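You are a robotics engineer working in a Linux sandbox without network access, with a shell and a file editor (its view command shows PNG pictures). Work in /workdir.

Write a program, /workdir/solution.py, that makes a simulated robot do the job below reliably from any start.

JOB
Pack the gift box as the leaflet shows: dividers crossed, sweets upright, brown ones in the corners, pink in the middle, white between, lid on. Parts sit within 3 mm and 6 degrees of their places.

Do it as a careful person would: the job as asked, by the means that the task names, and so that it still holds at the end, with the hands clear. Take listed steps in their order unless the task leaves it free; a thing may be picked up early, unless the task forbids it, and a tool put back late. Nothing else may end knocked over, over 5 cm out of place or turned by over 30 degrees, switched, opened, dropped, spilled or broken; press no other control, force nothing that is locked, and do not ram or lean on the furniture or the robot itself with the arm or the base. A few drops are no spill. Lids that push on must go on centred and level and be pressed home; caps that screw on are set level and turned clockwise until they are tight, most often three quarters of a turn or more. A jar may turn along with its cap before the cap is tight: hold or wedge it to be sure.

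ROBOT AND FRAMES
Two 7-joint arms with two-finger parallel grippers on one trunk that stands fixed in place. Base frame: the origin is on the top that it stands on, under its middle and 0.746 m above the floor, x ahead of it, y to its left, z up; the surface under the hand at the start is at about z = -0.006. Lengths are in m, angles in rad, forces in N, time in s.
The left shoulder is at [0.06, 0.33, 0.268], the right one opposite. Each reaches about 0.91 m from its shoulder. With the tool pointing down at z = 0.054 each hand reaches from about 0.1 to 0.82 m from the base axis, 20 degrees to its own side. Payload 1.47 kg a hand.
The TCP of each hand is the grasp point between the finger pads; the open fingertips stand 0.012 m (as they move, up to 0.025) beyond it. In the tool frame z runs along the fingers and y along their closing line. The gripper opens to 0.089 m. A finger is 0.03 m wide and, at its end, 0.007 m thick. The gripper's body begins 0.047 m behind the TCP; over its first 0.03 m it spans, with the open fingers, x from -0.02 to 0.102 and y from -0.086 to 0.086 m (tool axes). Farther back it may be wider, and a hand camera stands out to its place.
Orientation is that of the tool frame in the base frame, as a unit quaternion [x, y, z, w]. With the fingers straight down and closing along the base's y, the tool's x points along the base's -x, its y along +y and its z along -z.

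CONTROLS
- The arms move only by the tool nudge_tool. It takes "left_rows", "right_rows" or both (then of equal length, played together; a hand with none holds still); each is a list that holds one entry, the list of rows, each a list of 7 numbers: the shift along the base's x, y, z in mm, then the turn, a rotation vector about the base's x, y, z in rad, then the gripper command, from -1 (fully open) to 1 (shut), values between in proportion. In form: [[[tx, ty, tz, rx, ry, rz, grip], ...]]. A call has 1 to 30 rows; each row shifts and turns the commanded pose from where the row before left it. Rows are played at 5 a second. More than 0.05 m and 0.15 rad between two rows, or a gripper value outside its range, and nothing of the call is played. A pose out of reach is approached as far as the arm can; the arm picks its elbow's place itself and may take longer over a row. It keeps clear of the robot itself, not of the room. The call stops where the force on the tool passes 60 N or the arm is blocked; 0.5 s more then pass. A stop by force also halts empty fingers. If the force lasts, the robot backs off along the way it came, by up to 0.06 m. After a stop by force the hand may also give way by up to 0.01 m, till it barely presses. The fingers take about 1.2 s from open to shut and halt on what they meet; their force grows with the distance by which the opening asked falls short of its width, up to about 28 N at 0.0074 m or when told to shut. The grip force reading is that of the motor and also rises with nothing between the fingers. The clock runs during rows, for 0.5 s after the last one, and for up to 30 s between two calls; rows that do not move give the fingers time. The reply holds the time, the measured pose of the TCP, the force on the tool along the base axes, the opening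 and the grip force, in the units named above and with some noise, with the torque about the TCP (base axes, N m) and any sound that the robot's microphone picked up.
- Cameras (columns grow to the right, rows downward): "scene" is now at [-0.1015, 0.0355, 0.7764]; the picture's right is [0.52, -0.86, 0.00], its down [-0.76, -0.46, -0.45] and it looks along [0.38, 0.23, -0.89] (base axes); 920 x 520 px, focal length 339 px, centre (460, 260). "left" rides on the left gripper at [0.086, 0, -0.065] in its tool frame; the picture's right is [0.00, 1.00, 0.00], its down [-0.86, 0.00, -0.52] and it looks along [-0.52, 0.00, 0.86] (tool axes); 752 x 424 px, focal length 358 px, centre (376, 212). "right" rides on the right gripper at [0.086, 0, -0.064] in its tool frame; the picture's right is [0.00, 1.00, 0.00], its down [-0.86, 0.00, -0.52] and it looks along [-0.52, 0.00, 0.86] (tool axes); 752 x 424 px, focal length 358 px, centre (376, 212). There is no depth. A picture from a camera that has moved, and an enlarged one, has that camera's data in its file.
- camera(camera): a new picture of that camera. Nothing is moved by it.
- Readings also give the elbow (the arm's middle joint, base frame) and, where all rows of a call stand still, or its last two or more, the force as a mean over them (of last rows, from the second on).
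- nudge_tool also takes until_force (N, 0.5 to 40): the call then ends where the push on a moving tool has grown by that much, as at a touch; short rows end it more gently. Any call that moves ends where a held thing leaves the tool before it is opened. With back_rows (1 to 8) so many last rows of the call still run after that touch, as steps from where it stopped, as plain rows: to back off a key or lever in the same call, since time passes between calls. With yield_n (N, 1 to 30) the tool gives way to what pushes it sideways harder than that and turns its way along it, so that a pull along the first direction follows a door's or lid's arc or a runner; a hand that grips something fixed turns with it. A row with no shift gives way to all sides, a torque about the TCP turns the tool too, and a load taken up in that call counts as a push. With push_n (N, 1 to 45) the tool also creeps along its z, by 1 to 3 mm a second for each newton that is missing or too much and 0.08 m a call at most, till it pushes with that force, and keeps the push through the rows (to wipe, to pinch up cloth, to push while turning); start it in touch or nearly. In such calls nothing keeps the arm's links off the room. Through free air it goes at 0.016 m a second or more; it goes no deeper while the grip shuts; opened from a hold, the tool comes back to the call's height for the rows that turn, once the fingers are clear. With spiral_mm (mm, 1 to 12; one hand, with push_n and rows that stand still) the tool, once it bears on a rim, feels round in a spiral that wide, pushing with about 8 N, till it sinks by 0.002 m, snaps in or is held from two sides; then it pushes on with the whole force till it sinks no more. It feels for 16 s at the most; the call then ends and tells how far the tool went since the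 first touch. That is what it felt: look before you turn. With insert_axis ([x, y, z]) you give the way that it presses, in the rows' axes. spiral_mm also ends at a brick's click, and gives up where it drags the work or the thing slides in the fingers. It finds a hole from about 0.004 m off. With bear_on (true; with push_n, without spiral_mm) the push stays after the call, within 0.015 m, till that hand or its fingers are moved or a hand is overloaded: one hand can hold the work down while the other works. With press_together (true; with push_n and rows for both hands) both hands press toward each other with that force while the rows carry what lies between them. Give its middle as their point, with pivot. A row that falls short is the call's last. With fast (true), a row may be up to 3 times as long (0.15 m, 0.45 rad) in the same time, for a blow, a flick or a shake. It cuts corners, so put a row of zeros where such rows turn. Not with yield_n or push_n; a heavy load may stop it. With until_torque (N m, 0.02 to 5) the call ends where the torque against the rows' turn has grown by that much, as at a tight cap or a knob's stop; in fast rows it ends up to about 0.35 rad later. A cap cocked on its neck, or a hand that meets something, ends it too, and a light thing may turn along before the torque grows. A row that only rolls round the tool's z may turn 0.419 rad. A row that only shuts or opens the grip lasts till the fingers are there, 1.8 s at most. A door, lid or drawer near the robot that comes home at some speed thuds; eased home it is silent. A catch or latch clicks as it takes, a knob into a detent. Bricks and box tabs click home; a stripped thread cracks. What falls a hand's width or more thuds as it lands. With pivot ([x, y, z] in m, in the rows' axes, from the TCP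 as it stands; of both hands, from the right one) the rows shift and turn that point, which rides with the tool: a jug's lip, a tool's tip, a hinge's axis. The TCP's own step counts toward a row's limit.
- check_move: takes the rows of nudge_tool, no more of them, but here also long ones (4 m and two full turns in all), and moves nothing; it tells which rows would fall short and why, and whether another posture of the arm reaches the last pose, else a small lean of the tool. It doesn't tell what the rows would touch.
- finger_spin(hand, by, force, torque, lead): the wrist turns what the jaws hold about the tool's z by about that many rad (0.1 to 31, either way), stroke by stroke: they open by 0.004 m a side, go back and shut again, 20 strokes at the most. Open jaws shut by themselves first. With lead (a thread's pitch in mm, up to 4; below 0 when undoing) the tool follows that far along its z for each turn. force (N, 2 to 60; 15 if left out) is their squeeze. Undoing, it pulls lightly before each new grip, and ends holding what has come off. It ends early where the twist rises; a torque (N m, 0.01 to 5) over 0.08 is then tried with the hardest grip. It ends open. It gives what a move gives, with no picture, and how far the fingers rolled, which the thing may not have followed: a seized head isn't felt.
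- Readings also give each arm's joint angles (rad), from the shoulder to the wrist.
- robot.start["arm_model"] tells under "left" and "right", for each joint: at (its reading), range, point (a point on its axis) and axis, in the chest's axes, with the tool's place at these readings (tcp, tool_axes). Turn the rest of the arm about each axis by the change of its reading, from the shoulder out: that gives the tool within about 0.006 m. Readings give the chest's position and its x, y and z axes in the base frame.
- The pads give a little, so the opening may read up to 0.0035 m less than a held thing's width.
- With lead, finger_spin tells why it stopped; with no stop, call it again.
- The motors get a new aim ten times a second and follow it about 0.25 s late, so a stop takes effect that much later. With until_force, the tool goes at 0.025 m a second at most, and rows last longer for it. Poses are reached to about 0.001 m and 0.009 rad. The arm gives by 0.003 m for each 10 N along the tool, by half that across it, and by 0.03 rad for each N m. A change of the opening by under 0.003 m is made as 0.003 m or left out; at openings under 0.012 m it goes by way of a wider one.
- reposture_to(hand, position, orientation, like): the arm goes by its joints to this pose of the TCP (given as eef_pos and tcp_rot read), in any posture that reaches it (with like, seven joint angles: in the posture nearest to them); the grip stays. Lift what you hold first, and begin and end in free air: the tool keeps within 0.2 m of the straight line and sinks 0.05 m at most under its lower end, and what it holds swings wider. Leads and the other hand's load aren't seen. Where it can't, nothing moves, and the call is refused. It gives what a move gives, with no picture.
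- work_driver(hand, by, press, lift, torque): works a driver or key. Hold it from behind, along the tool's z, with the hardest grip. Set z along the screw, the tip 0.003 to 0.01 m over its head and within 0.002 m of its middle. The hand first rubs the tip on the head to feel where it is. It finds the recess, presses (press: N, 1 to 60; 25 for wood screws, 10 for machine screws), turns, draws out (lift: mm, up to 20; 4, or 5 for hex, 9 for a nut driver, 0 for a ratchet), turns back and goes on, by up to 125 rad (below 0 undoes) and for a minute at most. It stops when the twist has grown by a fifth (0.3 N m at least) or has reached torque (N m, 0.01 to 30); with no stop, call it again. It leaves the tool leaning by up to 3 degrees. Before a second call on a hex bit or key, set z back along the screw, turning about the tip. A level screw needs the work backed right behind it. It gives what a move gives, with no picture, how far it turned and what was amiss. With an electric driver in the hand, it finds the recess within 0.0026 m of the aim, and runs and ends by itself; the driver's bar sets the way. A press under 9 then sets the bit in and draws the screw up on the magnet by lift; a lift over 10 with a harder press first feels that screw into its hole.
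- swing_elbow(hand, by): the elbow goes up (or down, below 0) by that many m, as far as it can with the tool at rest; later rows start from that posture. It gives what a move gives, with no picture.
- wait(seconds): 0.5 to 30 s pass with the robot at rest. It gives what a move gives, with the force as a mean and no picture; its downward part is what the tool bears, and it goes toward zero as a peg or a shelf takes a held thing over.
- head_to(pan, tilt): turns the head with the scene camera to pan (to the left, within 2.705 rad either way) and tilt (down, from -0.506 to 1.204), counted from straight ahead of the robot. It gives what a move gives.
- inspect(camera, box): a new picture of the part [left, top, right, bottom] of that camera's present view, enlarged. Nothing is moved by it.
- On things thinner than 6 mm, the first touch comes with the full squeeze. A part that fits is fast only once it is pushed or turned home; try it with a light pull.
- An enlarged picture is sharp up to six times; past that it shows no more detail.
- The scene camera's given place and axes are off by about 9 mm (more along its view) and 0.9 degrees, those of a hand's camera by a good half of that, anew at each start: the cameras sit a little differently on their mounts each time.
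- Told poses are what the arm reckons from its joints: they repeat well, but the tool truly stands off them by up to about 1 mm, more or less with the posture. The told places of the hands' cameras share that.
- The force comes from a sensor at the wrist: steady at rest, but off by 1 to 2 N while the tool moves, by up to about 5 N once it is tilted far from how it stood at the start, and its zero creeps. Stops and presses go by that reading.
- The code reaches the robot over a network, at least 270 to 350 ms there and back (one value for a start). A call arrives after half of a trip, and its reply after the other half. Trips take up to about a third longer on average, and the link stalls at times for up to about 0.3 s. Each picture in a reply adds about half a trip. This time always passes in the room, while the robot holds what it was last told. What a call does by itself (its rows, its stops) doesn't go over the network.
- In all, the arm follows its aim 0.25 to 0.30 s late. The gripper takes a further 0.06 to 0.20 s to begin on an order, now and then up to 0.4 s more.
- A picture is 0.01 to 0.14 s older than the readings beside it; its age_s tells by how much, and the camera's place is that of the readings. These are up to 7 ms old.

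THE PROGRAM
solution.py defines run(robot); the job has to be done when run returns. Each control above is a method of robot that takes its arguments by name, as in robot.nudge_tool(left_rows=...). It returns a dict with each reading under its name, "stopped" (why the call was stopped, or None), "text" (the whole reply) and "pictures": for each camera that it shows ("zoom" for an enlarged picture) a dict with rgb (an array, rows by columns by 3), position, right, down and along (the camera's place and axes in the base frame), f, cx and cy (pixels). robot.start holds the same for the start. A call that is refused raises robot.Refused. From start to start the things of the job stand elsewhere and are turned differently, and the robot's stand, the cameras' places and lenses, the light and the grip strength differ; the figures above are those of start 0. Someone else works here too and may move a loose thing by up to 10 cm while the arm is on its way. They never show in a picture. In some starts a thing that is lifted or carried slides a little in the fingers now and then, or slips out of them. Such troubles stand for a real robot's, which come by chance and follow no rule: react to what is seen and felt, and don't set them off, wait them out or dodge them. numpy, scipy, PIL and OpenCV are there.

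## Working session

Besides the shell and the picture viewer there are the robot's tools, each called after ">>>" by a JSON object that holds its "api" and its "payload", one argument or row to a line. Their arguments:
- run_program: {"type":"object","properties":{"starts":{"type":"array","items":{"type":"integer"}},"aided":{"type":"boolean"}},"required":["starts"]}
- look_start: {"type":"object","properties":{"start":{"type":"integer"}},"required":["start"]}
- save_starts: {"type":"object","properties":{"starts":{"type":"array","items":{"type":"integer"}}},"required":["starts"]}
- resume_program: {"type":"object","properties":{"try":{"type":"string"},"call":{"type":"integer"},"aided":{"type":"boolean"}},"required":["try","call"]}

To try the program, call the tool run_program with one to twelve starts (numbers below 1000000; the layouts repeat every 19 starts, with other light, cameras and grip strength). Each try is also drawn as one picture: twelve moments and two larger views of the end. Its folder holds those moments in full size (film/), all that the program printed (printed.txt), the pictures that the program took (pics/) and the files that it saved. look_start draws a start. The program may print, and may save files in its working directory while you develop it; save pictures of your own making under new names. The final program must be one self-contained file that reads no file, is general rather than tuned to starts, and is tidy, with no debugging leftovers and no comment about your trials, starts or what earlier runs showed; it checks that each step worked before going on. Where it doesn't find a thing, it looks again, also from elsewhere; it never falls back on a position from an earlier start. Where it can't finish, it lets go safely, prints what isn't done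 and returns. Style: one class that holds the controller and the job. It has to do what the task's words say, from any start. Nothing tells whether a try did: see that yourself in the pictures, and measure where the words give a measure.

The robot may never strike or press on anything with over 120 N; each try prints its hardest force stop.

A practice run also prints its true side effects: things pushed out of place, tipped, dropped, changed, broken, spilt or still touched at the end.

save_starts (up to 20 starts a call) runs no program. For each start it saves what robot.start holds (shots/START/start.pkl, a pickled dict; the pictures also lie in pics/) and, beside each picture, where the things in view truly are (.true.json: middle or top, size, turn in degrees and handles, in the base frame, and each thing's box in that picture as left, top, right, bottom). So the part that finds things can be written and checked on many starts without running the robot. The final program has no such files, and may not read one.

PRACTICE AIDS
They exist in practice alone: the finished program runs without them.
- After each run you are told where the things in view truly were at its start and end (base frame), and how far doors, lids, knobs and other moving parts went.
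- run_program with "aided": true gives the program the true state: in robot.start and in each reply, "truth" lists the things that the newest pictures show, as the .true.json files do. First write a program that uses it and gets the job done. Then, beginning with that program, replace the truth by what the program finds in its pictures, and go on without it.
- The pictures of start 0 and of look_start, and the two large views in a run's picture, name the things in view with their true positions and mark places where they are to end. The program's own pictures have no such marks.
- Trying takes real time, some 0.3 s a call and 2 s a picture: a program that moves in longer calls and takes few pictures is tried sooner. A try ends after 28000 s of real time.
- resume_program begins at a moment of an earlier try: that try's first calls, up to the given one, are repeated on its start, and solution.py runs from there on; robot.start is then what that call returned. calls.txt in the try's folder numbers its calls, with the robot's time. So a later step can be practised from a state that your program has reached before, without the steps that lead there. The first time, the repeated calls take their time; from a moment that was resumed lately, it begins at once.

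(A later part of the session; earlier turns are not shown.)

```bash
cd /workdir; cut -c1-700 runs/005_start6/printed.txt
```

```text
[0.62, -0.96, -0.983, 2.119, -0.752, 1.658, -1.719]
   err [-0.1 -0.3  0.2] [ 1. -4. -0.]
   err [-0.5 -0.4 -0.1] [ 1. -2. -0.]
   err [ 0.7 -0.1  0.1] [ 1. -2. -0.]
   err [-0.4  0.7  0.1] [ 1. -4. -0.]
   err [-0.5 -0.1  0.1] [ 1. -2. -0.]
90 21.5 dist 22.1 tip below rim 7.7 [-0.2, 0.0, 0.5] True
   err [-0.4 -0.4  0.4] [ 1. -4. -0.]
   err [0.9 0.7 0.6] [ 1. -4. -0.]
   err [-0.3 -0.7  0.5] [ 1. -2. -0.]
   err [-0.2  0.5 -0.5] [ 1. -4. -0.]
   err [-0.3 -0.6 -0.7] [ 1. -2. -0.]
90 23 dist 22.8 tip below rim 7.5 [0.0, -0.1, 0.0] True
   err [-0.4  0.  -0.2] [ 1. -2. -0.]
   err [ 0.8  0.1 -0.3] [ 1. -2. -0.]
   err [-0.4 -0.2 -0.3] [ 1. -4. -0.]
   err [-0.3 -0.1 -0.3] [ 1. -2. -0.]
   err [ 0.6  0.  -0.3] [ 1. -2. -0.]
90 24.5 dist 24.1 tip below rim 7.7 [0.0, -0.3, 0.2] True
90 26 dist 24.2 tip below rim 7.8 [-0.3, 0.0, 1.3] True
90 27.5 dist 26.4 tip below rim 7.9 [0.2, -0.4, 0.2] True
90 29 dist 29.3 tip below rim 29.2 [0.0, -0.2, 0.1] False
   err [ 1.3 -0.9  0.5] [ 2.  4. -0.]
   err [-0.6  0.   0.5] [ 4.  1. -2.]
   err [-0.5  0.   0.5] [ 4.  1. -2.]
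   err [0.6 0.  0.6] [ 4.  1. -2.]
   err [0.6 0.1 0.6] [ 4.  1. -2.]
90 -21.5 dist 22.3 tip below rim 0.4 [-0.2, -0.3, 0.8] True
90 -23 dist 22.5 tip below rim 0.7 [0.1, -0.4, 0.2] True
90 -24.5 dist 24.9 tip below rim 7.4 [0.8, -0.4, 1.2] True
90 -26 dist 26.5 tip below rim 8.2 [0.2, -0.5, 0.5] True
90 -27.5 dist 28.3 tip below rim 7.7 [-0.2, -0.5, 0.5] True
90 -29 dist 29.4 tip below rim 8.2 [-0.1, -0.1, 0.1] True
[{'name': 'gift box', 'centre': [0.27, 0.011, 0.019], 'size': [0.15, 0.15, 0.04], 'yaw': -106.0, 'tilt': 0, 'foot_top_z': [-0.001, 0.039]}]
   err [ 0.3 -0.8 -0.3] [0. 0. 1.]
   err [ 0.5  0.3 -0.2] [-2. -0. -1.]
   err [ 0.4  0.3 -0.2] [ 0.  0. -1.]
   err [-0.8 -0.7 -0.2] [ 0.  0. -1.]
   err [ 0.2  0.3 -0.3] [ 0.  0. -1.]
45 24 dist 24.2 tip below rim -0.3 [-0.4, -0.6, 0.7] True
45 25.5 dist 25.3 tip below rim -0.3 [-0.5, -0.4, 1.3] True
45 27 dist 27.7 tip below rim 28.3 [-0.4, -0.3, 0.4] False
45 28.5 dist 28.8 tip below rim 28.8 [-0.4, -0.4, 0.3] False
   err [ 0.6 -0.3  0.2] [-0.  2. -1.]
   err [0.3 0.2 0.6] [ 0.  0. -1.]
   err [0.3 0.2 0.6] [ 0.  0. -1.]
   err [-0.8  0.1  0.6] [ 0.  0. -1.]
   err [ 0.3 -0.9  0.9] [ 0.  0. -1.]
45 -24 dist 24.1 tip below rim -0.3 [-0.1, -0.7, 0.4] True
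45 -25.5 dist 25.0 tip below rim 0.0 [0.0, -0.6, 0.6] True
45 -27 dist 27.3 tip below rim 20.1 [-0.1, -0.5, 0.1] True
45 -28.5 dist 28.7 tip below rim 28.4 [-0.4, -0.5, 0.1] False
[{'name': 'gift box', 'centre': [0.27, 0.012, 0.019], 'size': [0.15, 0.15, 0.04], 'yaw': -106.0, 'tilt': 0, 'foot_top_z': [-0.001, 0.039]}]
0 14 dist 14.1 tip below rim -0.2 [-0.5, -0.9, 0.8] True
0 15.5 dist 15.1 tip below rim -0.2 [-0.2, -0.4, 0.7] True
0 17 dist 16.9 tip below rim 11.8 [-0.3, -0.7, 0.2] True
[{'name': 'gift box', 'centre': [0.27, 0.011, 0.019], 'size': [0.15, 0.15, 0.04], 'yaw': -106.0, 'tilt': 0, 'foot_top_z': [-0.001, 0.039]}]
left ((0.3, 0.2, 0.03), 90) {'stopped': None, 'text': 'every row is in reach', 'every row is in reach': '', 'pictures': {}}
left ((0.183, 0.309, 0.035), 102) {'stopped': None, 'text': 'left hand would fall short: row 2, 3 (row 2: joint 2, 4 at its end (1 is at the shoulder); short by 0.015 m and 0.0 rad; no clear posture reaches the last pose from here; it does with the tool turned by [-0.105, 0.506, 0.0] rad about the base axes)', 'left hand would fall short': 'row 2, 3 (row 2: joint 2, 4 at its end (1 is at the shoulder); short by 0.015 m and 0.0 rad; no clear posture reaches the last pose from here; it does with the tool turned by [-0.105, 0.506, 0.0] rad about the base axes)', 'pictures': {}}
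left ((0.3, 0.4, 0.1), -30) {'stopped': None, 'text': 'every row is in reach', 'every row is in reach': '', 'pictures': {}}
[0.075, -0.518, -0.766, 2.168, -0.358, 1.377, -2.119]
right ((0.157, 0.318, 0.035), -66) {'stopped': None, 'text': "right hand would fall short: row 3, 4 (row 3: the arm would meet the robot's body; short by 0.036 m and 0.0 rad; no clear posture reaches the last pose from here)", 'right hand would fall short': "row 3, 4 (row 3: the arm would meet the robot's body; short by 0.036 m and 0.0 rad; no clear posture reaches the last pose from here)", 'pictures': {}}
right ((0.183, 0.309, 0.035), -66) {'stopped': None, 'text': "right hand would fall short: row 3, 4 (row 3: the arm would meet the robot's body; short by 0.009 m and 0.0 rad; no clear posture reaches the last pose from here)", 'right hand would fall short': "row 3, 4 (row 3: the arm would meet the robot's body; short by 0.009 m and 0.0 rad; no clear posture reaches the last pose from here)", 'pictures': {}}
right ((0.239, 0.355, 0.035), -66) {'stopped': None, 'text': 'every row is in reach', 'every row is in reach': '', 'pictures': {}}
right ((0.157, 0.318, 0.035), -246) {'stopped': None, 'text': "right hand would fall short: row 4, 5 (row 4: the arm would meet the robot's body; short by 0.036 m and 0.0 rad; no clear posture reaches the last pose from here)", 'right hand would fall short': "row 4, 5 (row 4: the arm would meet the robot's body; short by 0.036 m and 0.0 rad; no clear posture reaches the last pose from here)", 'pictures': {}}
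right ((0.183, 0.309, 0.035), -246) {'stopped': None, 'text': "right hand would fall short: row 4, 5 (row 4: the arm would meet the robot's body; short by 0.009 m and 0.0 rad; no clear posture reaches the last pose from here)", 'right hand would fall short': "row 4, 5 (row 4: the arm would meet the robot's body; short by 0.009 m and 0.0 rad; no clear posture reaches the last pose from here)", 'pictures': {}}
right ((0.198, 0.337, 0.035), -246) {'stopped': None, 'text': "right hand would fall short: row 4, 5 (row 4: the arm would meet the robot's body; short by 0.011 m and 0.0 rad; no clear posture reaches the last pose from here; it does with the tool turned by [0.192, 0.489, 0.0] rad about the base axes)", 'right hand would fall short': "row 4, 5 (row 4: the arm would meet the robot's body; short by 0.011 m and 0.0 rad; no clear posture reaches the last pose from here; it does with the tool turned by [0.192, 0.489, 0.0] rad about the base axes)", 'pictures': {}}
right ((0.239, 0.355, 0.035), -246) {'stopped': None, 'text': 'every row is in reach', 'every row is in reach': '', 'pictures': {}}
right ((0.28, 0.374, 0.035), -246) {'stopped': None, 'text': 'right hand would fall short: row 4, 5 (row 4: the arm is stretched; short by 0.022 m and 0.0 rad; no clear posture reaches the last pose from here; it does with the tool turned by [0.244, -0.087, 0.0] rad about the base axes)', 'right hand would fall short': 'row 4, 5 (row 4: the arm is stretched; short by 0.022 m and 0.0 rad; no clear posture reaches the last pose from here; it does with the tool turned by [0.244, -0.087, 0.0] rad about the base axes)', 'pictures': {}}
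```

```bash
cd /workdir
cat > dev/ba2.py <<'EOF'
import pickle, numpy as np, cv2, sys
from scipy.spatial.transform import Rotation as Rot
from scipy.optimize import least_squares
from scipy.ndimage import map_coordinates, gaussian_filter1d
np.set_printoptions(precision=2,suppress=True,linewidth=160)
x0,V=pickle.load(open('dev/ba.pkl','rb'))
def cam(v,c): return v['R']@Rot.from_rotvec(c[3:6]).as_matrix(), v['t']+v['R']@c[:3]
def proj(v,c,P,k):
    R,t=cam(v,c); d=(P-t)@R; x=d[:,:2]/d[:,2:]
    x=x*(1+k[0]+k[1]*(x**2).sum(1,keepdims=True))
    return x*v['p']['f']+[v['p']['cx']-.5,v['p']['cy']-.5]+k[2:4]*358
S=np.linspace(-.92,.92,24)
def model(b,g,t):
    P=[];D=[];N=[];K=[];W=[]
    r=g[2]
    for k in range(4):
        a=b[3]+k*np.pi/2; n=np.array([np.cos(a),np.sin(a),0]); d=np.array([-n[1],n[0],0])
        for kind,(h,z,rr,o) in enumerate([(.075-r,.04-r,r,(1,1)),(.075-r,r,r,(1,-1)),(g[0],g[1],0,(-1,-1)),(g[0]+r,.04-r,r,(-1,1))]):
            c=b[:3]+n*h+[0,0,z]; m=np.cross(d,c-t); m/=np.linalg.norm(m); m*=np.sign(m@n*o[0])
            P.append(c+np.outer(S*h,d)+m*rr); D+= [d]*len(S); N+=[m]*len(S); K+=[kind]*len(S)
            fr=(t-c)@n; W+=[fr<0 if kind in(0,2) else fr>0]*len(S)
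    return np.vstack(P),np.array(D),np.array(N),np.array(K),np.array(W)
def match(v,c,b,g,k,rng):
    R,t=cam(v,c);P,D,N,K,vis=model(b,g,t)
    u=proj(v,c,P,k); d=proj(v,c,P+D*1e-3,k)-u; d/=np.linalg.norm(d,axis=1,keepdims=True); n=np.c_[-d[:,1],d[:,0]]
    o=proj(v,c,P+N*1e-3,k)-u; n*=np.sign((o*n).sum(1))[:,None]
    im=v['p']['rgb'].astype(float); F=(im[...,0]+im[...,1])/2
    s=np.arange(-rng-3,rng+3.01,.25); pts=u[:,None]+s[None,:,None]*n[:,None]
    pr=sum(map_coordinates(F,[pts[...,1]+j*d[:,1:2],pts[...,0]+j*d[:,0:1]],order=1,mode='nearest') for j in(-3,-1.5,0,1.5,3))/5
    gr=gaussian_filter1d(pr,3,axis=1,order=1)*4; gr[:,:12]=0; gr[:,-12:]=0
    i=gr.argmax(1).clip(1,len(s)-2); a=np.arange(len(i)); g0,g1,g2=gr[a,i-1],gr[a,i],gr[a,i+1]
    off=s[i]+.25*.5*(g0-g2)/(g0-2*g1+g2-1e-9)
    ok=vis&(g1>5)&(u>4).all(1)&(u[:,0]<748)&(u[:,1]<420)&(g0>0)&(g2>0)
    return ok,u+off[:,None]*n,n,K
VV=V[:16]+V[19:20]
for name,fix in (('free',[0,0,0,0]),('nodist',[0,1,1,1]),('nominal',[1,1,1,1])):
  x=np.r_[x0[:10],.072,.004,.001,0,0,0,0]; Y=np.zeros((len(VV),6))
  def pr(v,x,y,m):
    ok,u,n,K=m; c=x[:6]+y
    return ((proj(v,c,model(x[6:10],x[10:13],cam(v,c)[1])[0][ok],x[13:])-u[ok])*n[ok]).sum(1)
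  for it,rng in enumerate((5,3,2,2,2,2)):
    M=[match(v,x[:6]+y,x[6:10],x[10:13],x[13:],rng) for v,y in zip(VV,Y)]
    n=17+6*len(VV); H=np.zeros((n,n)); g=np.zeros(n)
    for j,(v,y,m) in enumerate(zip(VV,Y,M)):
        r=pr(v,x,y,m); J=np.zeros((len(r),n))
        for i in range(17): J[:,i]=(pr(v,x+np.eye(17)[i]*1e-6,y,m)-r)/1e-6
        J[:,17+6*j:23+6*j]=J[:,:6]
        w=1/(1+(r/(rng/6))**2)/.4**2; H+=J.T@(J*w[:,None]); g+=J.T@(w*r)
    pw=np.r_[np.zeros(13),np.array(fix)*1e12,np.tile([1/3e-4**2]*3+[1/1e-3**2]*3,len(VV))]
    d=-np.linalg.solve(H+np.diag(pw),g+pw*np.r_[x,Y.ravel()]); x=x+d[:17]; Y=Y+d[17:].reshape(-1,6)
  sd=np.sqrt(np.diag(np.linalg.inv(H+np.diag(pw))))
  print(name,'cam',x[:3]*1000,np.degrees(x[3:6]),'box',x[6:9]*1000,np.degrees(x[9]),'geom',x[10:13]*1000,'k',x[13:]*1000,'sd',sd[13:17]*1000)
  R=[pr(v,x,y,m) for v,y,m in zip(VV,Y,M)]; K=np.concatenate([m[3][m[0]] for m in M]); r=np.concatenate(R)
  print('  mad',np.median(abs(r)),[round(np.median(r[K==k]),2) for k in range(4)],'view rms',Y.std(0)*1000)
for v,y in zip(VV,Y): print(v['R']@y[:3]*1000,v['R']@y[3:]*1000)
pickle.dump((x,Y),open('dev/ba2.pkl','wb'))
EOF
python dev/ba2.py
```

```text
free cam [-0.16  2.07  7.68] [ 0.13 -0.72 -0.15] box [271.29  11.21  -1.46] -106.08581493918999 geom [71.69  4.74 -0.11] k [-16.01  -1.82  -0.04  -4.27] sd [0.71 0.81 0.41 0.71]
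  mad 0.08568051256082618 [np.float64(-0.01), np.float64(0.2), np.float64(-0.01), np.float64(0.08)] view rms [0.12 0.2  0.51 1.53 0.74 0.5 ]
nodist cam [-0.13  2.13  7.01] [-0.05 -0.73 -0.14] box [271.31  11.18  -1.74] -106.10522645072626 geom [71.71  4.64 -0.22] k [-12.63  -0.    -0.    -0.  ] sd [0.56 0.   0.   0.  ]
  mad 0.09664125381728175 [np.float64(-0.02), np.float64(0.33), np.float64(-0.01), np.float64(0.05)] view rms [0.13 0.24 0.35 1.6  0.82 0.5 ]
nominal cam [-0.24  1.89  4.81] [-0.13 -0.7  -0.19] box [271.34  11.13  -1.52] -106.04756378667041 geom [71.83  4.06  0.16] k [-0.  0. -0.  0.] sd [0. 0. 0. 0.]
  mad 0.1612405022998828 [np.float64(-0.01), np.float64(0.44), np.float64(-0.08), np.float64(0.16)] view rms [0.1  0.25 0.18 1.45 0.59 0.59]
[ 0.42 -0.09  0.48] [-0.55 -1.27  0.77]
[0.04 0.04 0.24] [-0.59 -1.67  0.1 ]
[-0.49  0.27 -0.15] [-0.82 -2.19  0.78]
[-0.02 -0.17  0.22] [ 0.16 -2.09 -0.26]
[-0.06  0.15  0.19] [-1.59 -2.57  0.29]
[-0.07 -0.05  0.16] [-0.87 -0.59  0.57]
[ 0.    0.11 -0.15] [-0.89  0.37 -0.44]
[ 0.16 -0.01 -0.28] [-1.65  0.16  0.07]
[0.12 0.21 0.01] [-0.51  0.24 -0.33]
[-0.04 -0.07 -0.15] [-1.51  0.36 -0.25]
[-0.21 -0.18 -0.19] [-1.91 -0.71 -0.24]
[0.01 0.04 0.17] [-0.6  -0.02  0.3 ]
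[0.09 0.06 0.2 ] [ 0.12 -0.45 -0.49]
[-0.07  0.02 -0.23] [-1.43 -0.52 -0.16]
[0.02 0.01 0.02] [-0.57  0.79  0.63]
[ 0.06 -0.11 -0.07] [-1.19  0.11 -0.45]
[ 0.04 -0.26 -0.46] [-1.7   0.49 -0.66]
```

```bash
cd /workdir; cat > dev/m2.py <<'EOF'
import pickle, numpy as np, cv2
from scipy.spatial.transform import Rotation as Rot
np.set_printoptions(precision=2,suppress=True,linewidth=160)
_,V=pickle.load(open('dev/ba.pkl','rb'))
F=V[17:20]
out=[]
for v in (F[0],F[2]):
    im=cv2.resize((((v['p']['rgb'][240:360,246:526]/255.)**.6*400).clip(0,255)).astype(np.uint8),None,fx=5,fy=5,interpolation=cv2.INTER_CUBIC); out.append(im)
cv2.imwrite('pics/a.png',np.vstack(out)[...,::-1])
EOF
python dev/m2.py
```

```text
(no output)
```

View /workdir/pics/a.png

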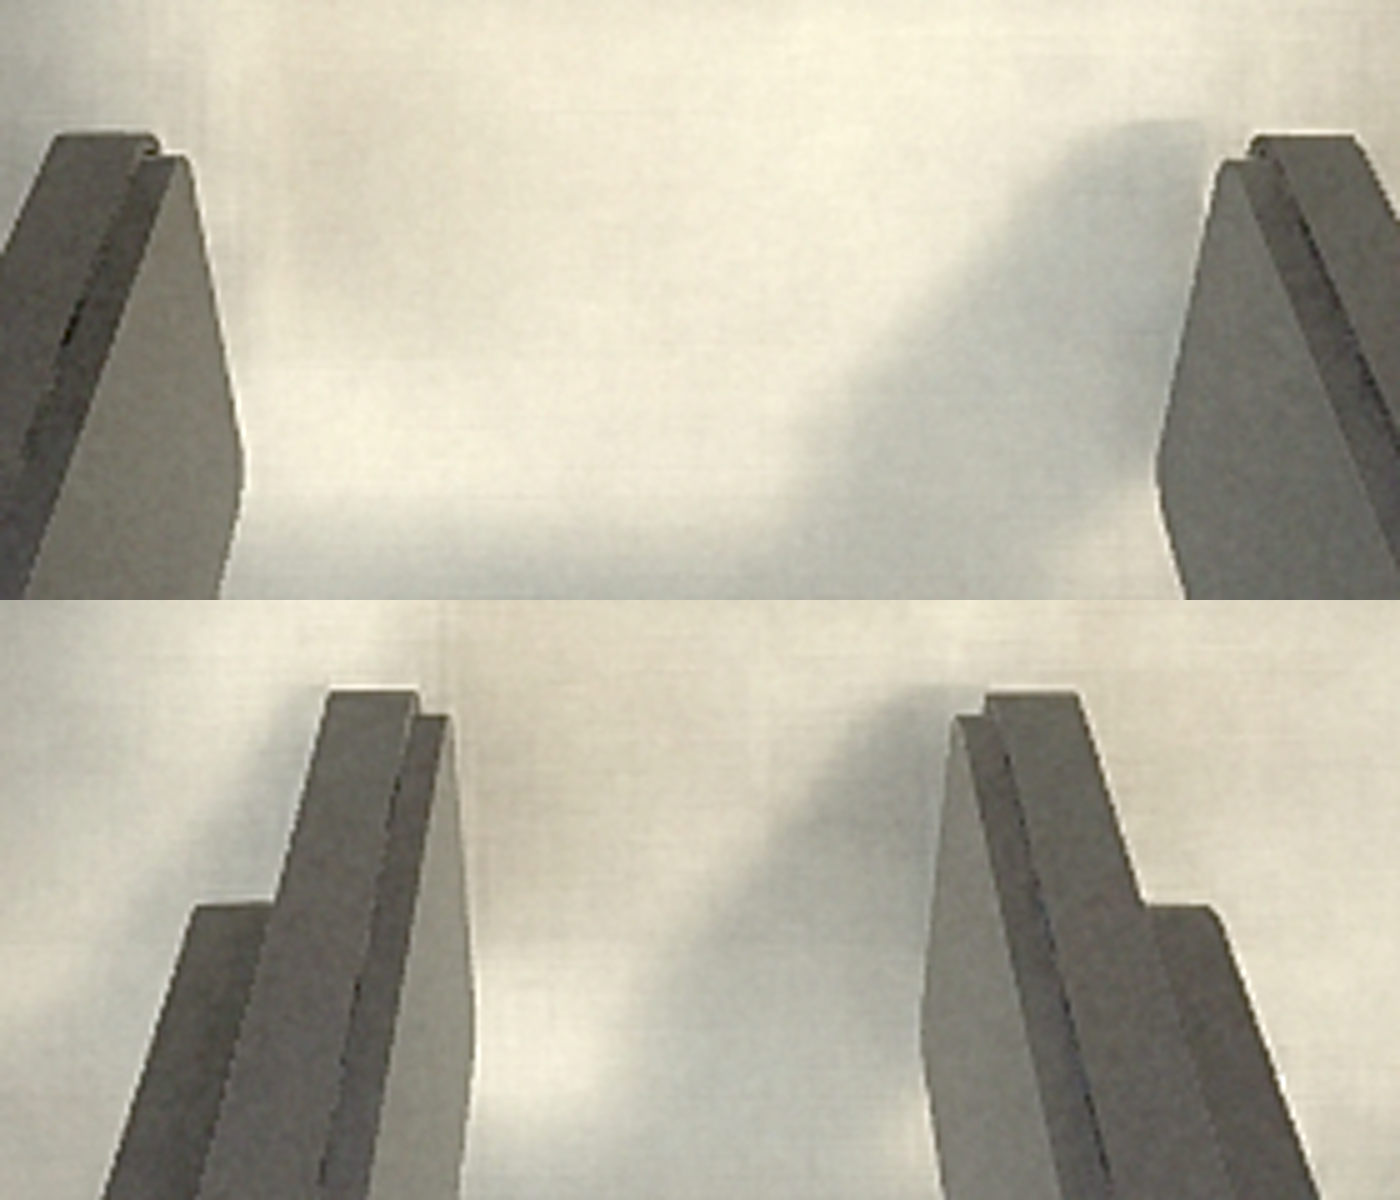

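```bash
cd /workdir; python - <<'EOF'
import pickle,numpy as np
np.set_printoptions(precision=4,suppress=True,linewidth=170)
for s in (0,1,2,6,11):
  d=pickle.load(open(f'shots/{s}/start.pkl','rb'))
  for h in('left','right'):
    p=d['pictures'][h]; A=np.array(d['arm_model'][h]['tool_axes'])
    print(s,h,A@(p['position']-d[h+'_eef_pos']),A@p['right'],A@p['along'],d[h+'_joint angles'][6])
EOF
cat > dev/collect.py <<'EOF'
import numpy as np, pickle
from scipy.spatial.transform import Rotation
SHOULDER={'left':np.array([.06,.33]),'right':np.array([.06,-.33])}
SIDE={'left':1,'right':-1}
def att(y,l): return Rotation.from_euler('ZY',[y,l+np.pi])
class C:
    def __init__(s,robot):
        s.r=robot; s.st=dict(robot.start); s.aim={}; s.jaw={'left':.0888,'right':.0888}; s.log=[('start',dict(robot.start))]
        for h in SIDE:
            p=np.array(s.st[h+'_eef_pos']); g=s.az(h,p)+SIDE[h]*(np.pi+s.st[h+'_joint angles'][6])
            s.aim[h]=np.r_[p,2*np.pi*round(g/2/np.pi),0]
    def az(s,h,p): d=p[:2]-SHOULDER[h]; return np.arctan2(d[1],d[0])
    def move(s,h,p,yaw=None,lean=0,jaw=None,hold=1,**kw):
        a=s.aim[h]; p=np.array(p,float)
        if jaw is not None: s.jaw[h]=jaw
        yaw=a[3] if yaw is None else s.az(h,p)+SIDE[h]*((SIDE[h]*(yaw-s.az(h,p)))%(2*np.pi))
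        b=np.r_[p,yaw,lean]
        pol=lambda q:np.r_[np.linalg.norm(q[:2]-SHOULDER[h]),s.az(h,q),q[2:]]
        A,B=pol(a),pol(b); d=B-A
        n=int(np.ceil(max(np.linalg.norm([d[0],d[1]*max(A[0],B[0]),d[2]])/(0.003 if kw else .04),np.hypot(d[3],d[4])/.14,1)))
        Q=np.linspace(A,B,n+1); P=np.c_[SHOULDER[h]+Q[:,:1]*np.c_[np.cos(Q[:,1]),np.sin(Q[:,1])],Q[:,2]]
        g=1-2*s.jaw[h]/.0888
        rows=[[*map(float,(P[i+1]-P[i])*1000),*map(float,(att(*Q[i+1,3:])*att(*Q[i,3:]).inv()).as_rotvec()),g] for i in range(n)]+[[0,0,0,0,0,0,g]]*hold
        for i in range(0,len(rows),30): r=s.r.nudge_tool(**{h+'_rows':[rows[i:i+30]]},**kw)
        s.st.update(r); s.aim[h]=b
        e=np.linalg.norm(p-r[h+'_eef_pos'])
        if r['stopped'] or e>.003:
            s.aim[h][:3]=r[h+'_eef_pos']
            if not kw: print('SHORT',h,p,r['text'])
    def snap(s,tag,c,box=None):
        r=s.r.camera(camera=c) if box is None else s.r.inspect(camera=c,box=box)
        s.log.append((tag,{**s.st,**r,'cam':c})); return r
    def park(s,h):
        az=SIDE[h]*1.2; p=np.r_[SHOULDER[h]+.33*np.array([np.cos(az),np.sin(az)]),.22]
        s.move(h,p,az+SIDE[h]*.8,jaw=.0888); print('park',h,s.st[h+'_joint angles'],s.st['time_s'])
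def run(robot):
    c=C(robot)
    for h in SIDE:
        c.move(h,np.r_[.35,c.aim[h][1],.3]); c.park(h)
    robot.head_to(pan=0.0,tilt=1.1)
    r=c.snap('scene','scene'); f=r['pictures']['scene']['f']; T=r['truth']
    for u in(-.27,.27):
        c.snap('scenezoom','scene',[int(v) for v in(460+(u-.42)*f,260-.237*f,460+(u+.42)*f,260+.237*f)])
    get=lambda n:[t for t in T if t['name'].endswith(n)]
    for h in ('right','left'):
        t=get('gift box')[0]; bc=np.array(t['centre']); z=t['foot_top_z'][0]; by=np.radians((t['yaw']+45)%90-45)
        for dz in(.17,.10):
            c.move(h,[bc[0],bc[1],z+dz],by,jaw=.06); T2=c.snap('box',h)['truth']
        t=[t for t in T2 if t['name']=='gift box'][0]; bc=np.array(t['centre'])
        c.move(h,[bc[0],bc[1],z+.015],hold=0,until_force=3); c.log.append(('touch',{**c.st,'cam':h}))
        c.move(h,[bc[0],bc[1],z+.045]); c.snap('fingers',h)
        c.move(h,[bc[0],bc[1],z+.15])
        if h=='right':
            sw=np.array([t['centre'] for t in get('sweet')]); m=sw.mean(0)
            c.move(h,[m[0]+.02,m[1]+.01,z+.2],c.az(h,m)-.6,jaw=.0888); c.snap('tray',h)
            for i in(3,6,8):
                c.move(h,[sw[i,0],sw[i,1],z+.09],c.az(h,sw[i])-.9,jaw=.045); c.snap('sweet',h)
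            c.move(h,np.r_[c.aim[h][:2],.15])
        else:
            D=get('divider'); d=np.array([t['centre'] for t in D]); y=np.radians(D[0]['yaw']%180)
            c.move(h,[*d[2,:2],z+.17],y,jaw=.0888); c.snap('rack',h)
            c.move(h,[*d[3,:2],z+.11],y,jaw=.02,hold=3); c.snap('divider',h)
            for t in get('lid'):
                l=np.array(t['centre']); a=c.az(h,l)
                c.move(h,[*l[:2],z+.14],a+.4+(np.radians(t['yaw'])-a-.4)%(np.pi/2),jaw=.06); c.snap('lid',h)
        c.park(h)
    pickle.dump(c.log,open('log.pkl','wb'))
EOF
cp dev/collect.py solution.py
```

```text
0 left [ 0.0859 -0.0017 -0.0638] [ 0.0009  1.     -0.0004] [-0.5176  0.0009  0.8557] 2.813
0 right [ 0.0856 -0.0005 -0.0642] [ 0.0009  1.     -0.0004] [-0.5175  0.0008  0.8557] -2.573
1 left [ 0.0859 -0.0016 -0.0638] [-0.0012  1.      0.0007] [-0.5163 -0.0013  0.8565] -2.62
1 right [ 0.0859 -0.0005 -0.0644] [-0.0011  1.      0.0007] [-0.5163 -0.0012  0.8564] -2.545
2 left [ 0.0858 -0.0013 -0.0638] [ 0.0015  1.     -0.0003] [-0.5176  0.0011  0.8556] -2.407
2 right [ 0.086  -0.0007 -0.0646] [ 0.0016  1.     -0.0006] [-0.5178  0.0012  0.8555] -2.552
6 left [ 0.0857 -0.0016 -0.0639] [-0.0015  1.     -0.003 ] [-0.5156  0.0019  0.8568] -2.573
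6 right [ 0.086  -0.0005 -0.0644] [-0.0016  1.     -0.0032] [-0.5156  0.002   0.8569] -2.409
11 left [ 0.0858 -0.0015 -0.0637] [-0.0011  1.      0.0011] [-0.518  -0.0014  0.8554] -2.466
11 right [ 0.0863 -0.0005 -0.0647] [-0.001   1.      0.0009] [-0.5179 -0.0013  0.8555] -2.531
```

>>> {"api": "run_program", "payload": {
  "starts": [16],
  "aided": true
}}

```text
start 16: the program ran to its end; ended at 80 s after 42 calls; force stops 0; side effects: none; picture: runs/006_start16/film.png
truly, at the start (base frame, m): gift box middle [0.265, 0.151, 0.012], turned -82.0 degrees; gold divider middle [0.157, 0.318, 0.009], turned -66.0 degrees; gold divider middle [0.198, 0.337, 0.009], turned -66.0 degrees; gold divider middle [0.239, 0.355, 0.009], turned -66.0 degrees; gold divider middle [0.28, 0.374, 0.009], turned -66.0 degrees; chocolate sweet middle [0.218, -0.052, 0.012], turned 122.0 degrees; chocolate sweet middle [0.194, -0.111, 0.012], turned 169.0 degrees; chocolate sweet middle [0.169, -0.17, 0.012], turned -144.0 degrees; chocolate sweet middle [0.277, -0.077, 0.012], turned -97.0 degrees; coconut sweet middle [0.253, -0.136, 0.012], turned -50.0 degrees; coconut sweet middle [0.228, -0.195, 0.012], turned -3.0 degrees; coconut sweet middle [0.336, -0.101, 0.012], turned 44.0 degrees; coconut sweet middle [0.312, -0.16, 0.012], turned 91.0 degrees; strawberry sweet middle [0.287, -0.219, 0.012], turned 138.0 degrees; gift box lid middle [0.143, 0.551, 0.013], turned 85.0 degrees; leaflet middle [0.508, 0.122, 0.125], turned -83.0 degrees
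truly, at the end (base frame, m): gift box middle [0.266, 0.151, 0.012], turned -82.0 degrees; gold divider middle [0.157, 0.318, 0.009], turned -66.0 degrees; gold divider middle [0.198, 0.337, 0.009], turned -66.0 degrees; gold divider middle [0.239, 0.355, 0.009], turned -66.0 degrees; gold divider middle [0.28, 0.374, 0.009], turned -66.0 degrees; chocolate sweet middle [0.218, -0.052, 0.012], turned 122.0 degrees; chocolate sweet middle [0.194, -0.111, 0.012], turned 169.0 degrees; chocolate sweet middle [0.169, -0.17, 0.012], turned -144.0 degrees; chocolate sweet middle [0.277, -0.077, 0.012], turned -97.0 degrees; coconut sweet middle [0.253, -0.136, 0.012], turned -50.0 degrees; coconut sweet middle [0.228, -0.195, 0.012], turned -3.0 degrees; coconut sweet middle [0.336, -0.101, 0.012], turned 44.0 degrees; coconut sweet middle [0.312, -0.16, 0.012], turned 91.0 degrees; strawberry sweet middle [0.287, -0.219, 0.012], turned 138.0 degrees; gift box lid middle [0.143, 0.551, 0.013], turned 85.0 degrees; slotted board middle [0.219, 0.346, 0.0], turned -66.0 degrees
park left [0.066, -0.993, -0.974, 2.449, -0.775, 1.452, -1.639] 5.3
park right [-0.138, -0.791, -0.878, 2.473, -0.606, 1.299, -1.798] 11.3
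park right [-0.112, -0.819, -0.894, 2.471, -0.628, 1.312, -1.782] 50.3
park left [0.03, -0.944, -0.965, 2.45, -0.74, 1.414, -1.672] 79.7
```

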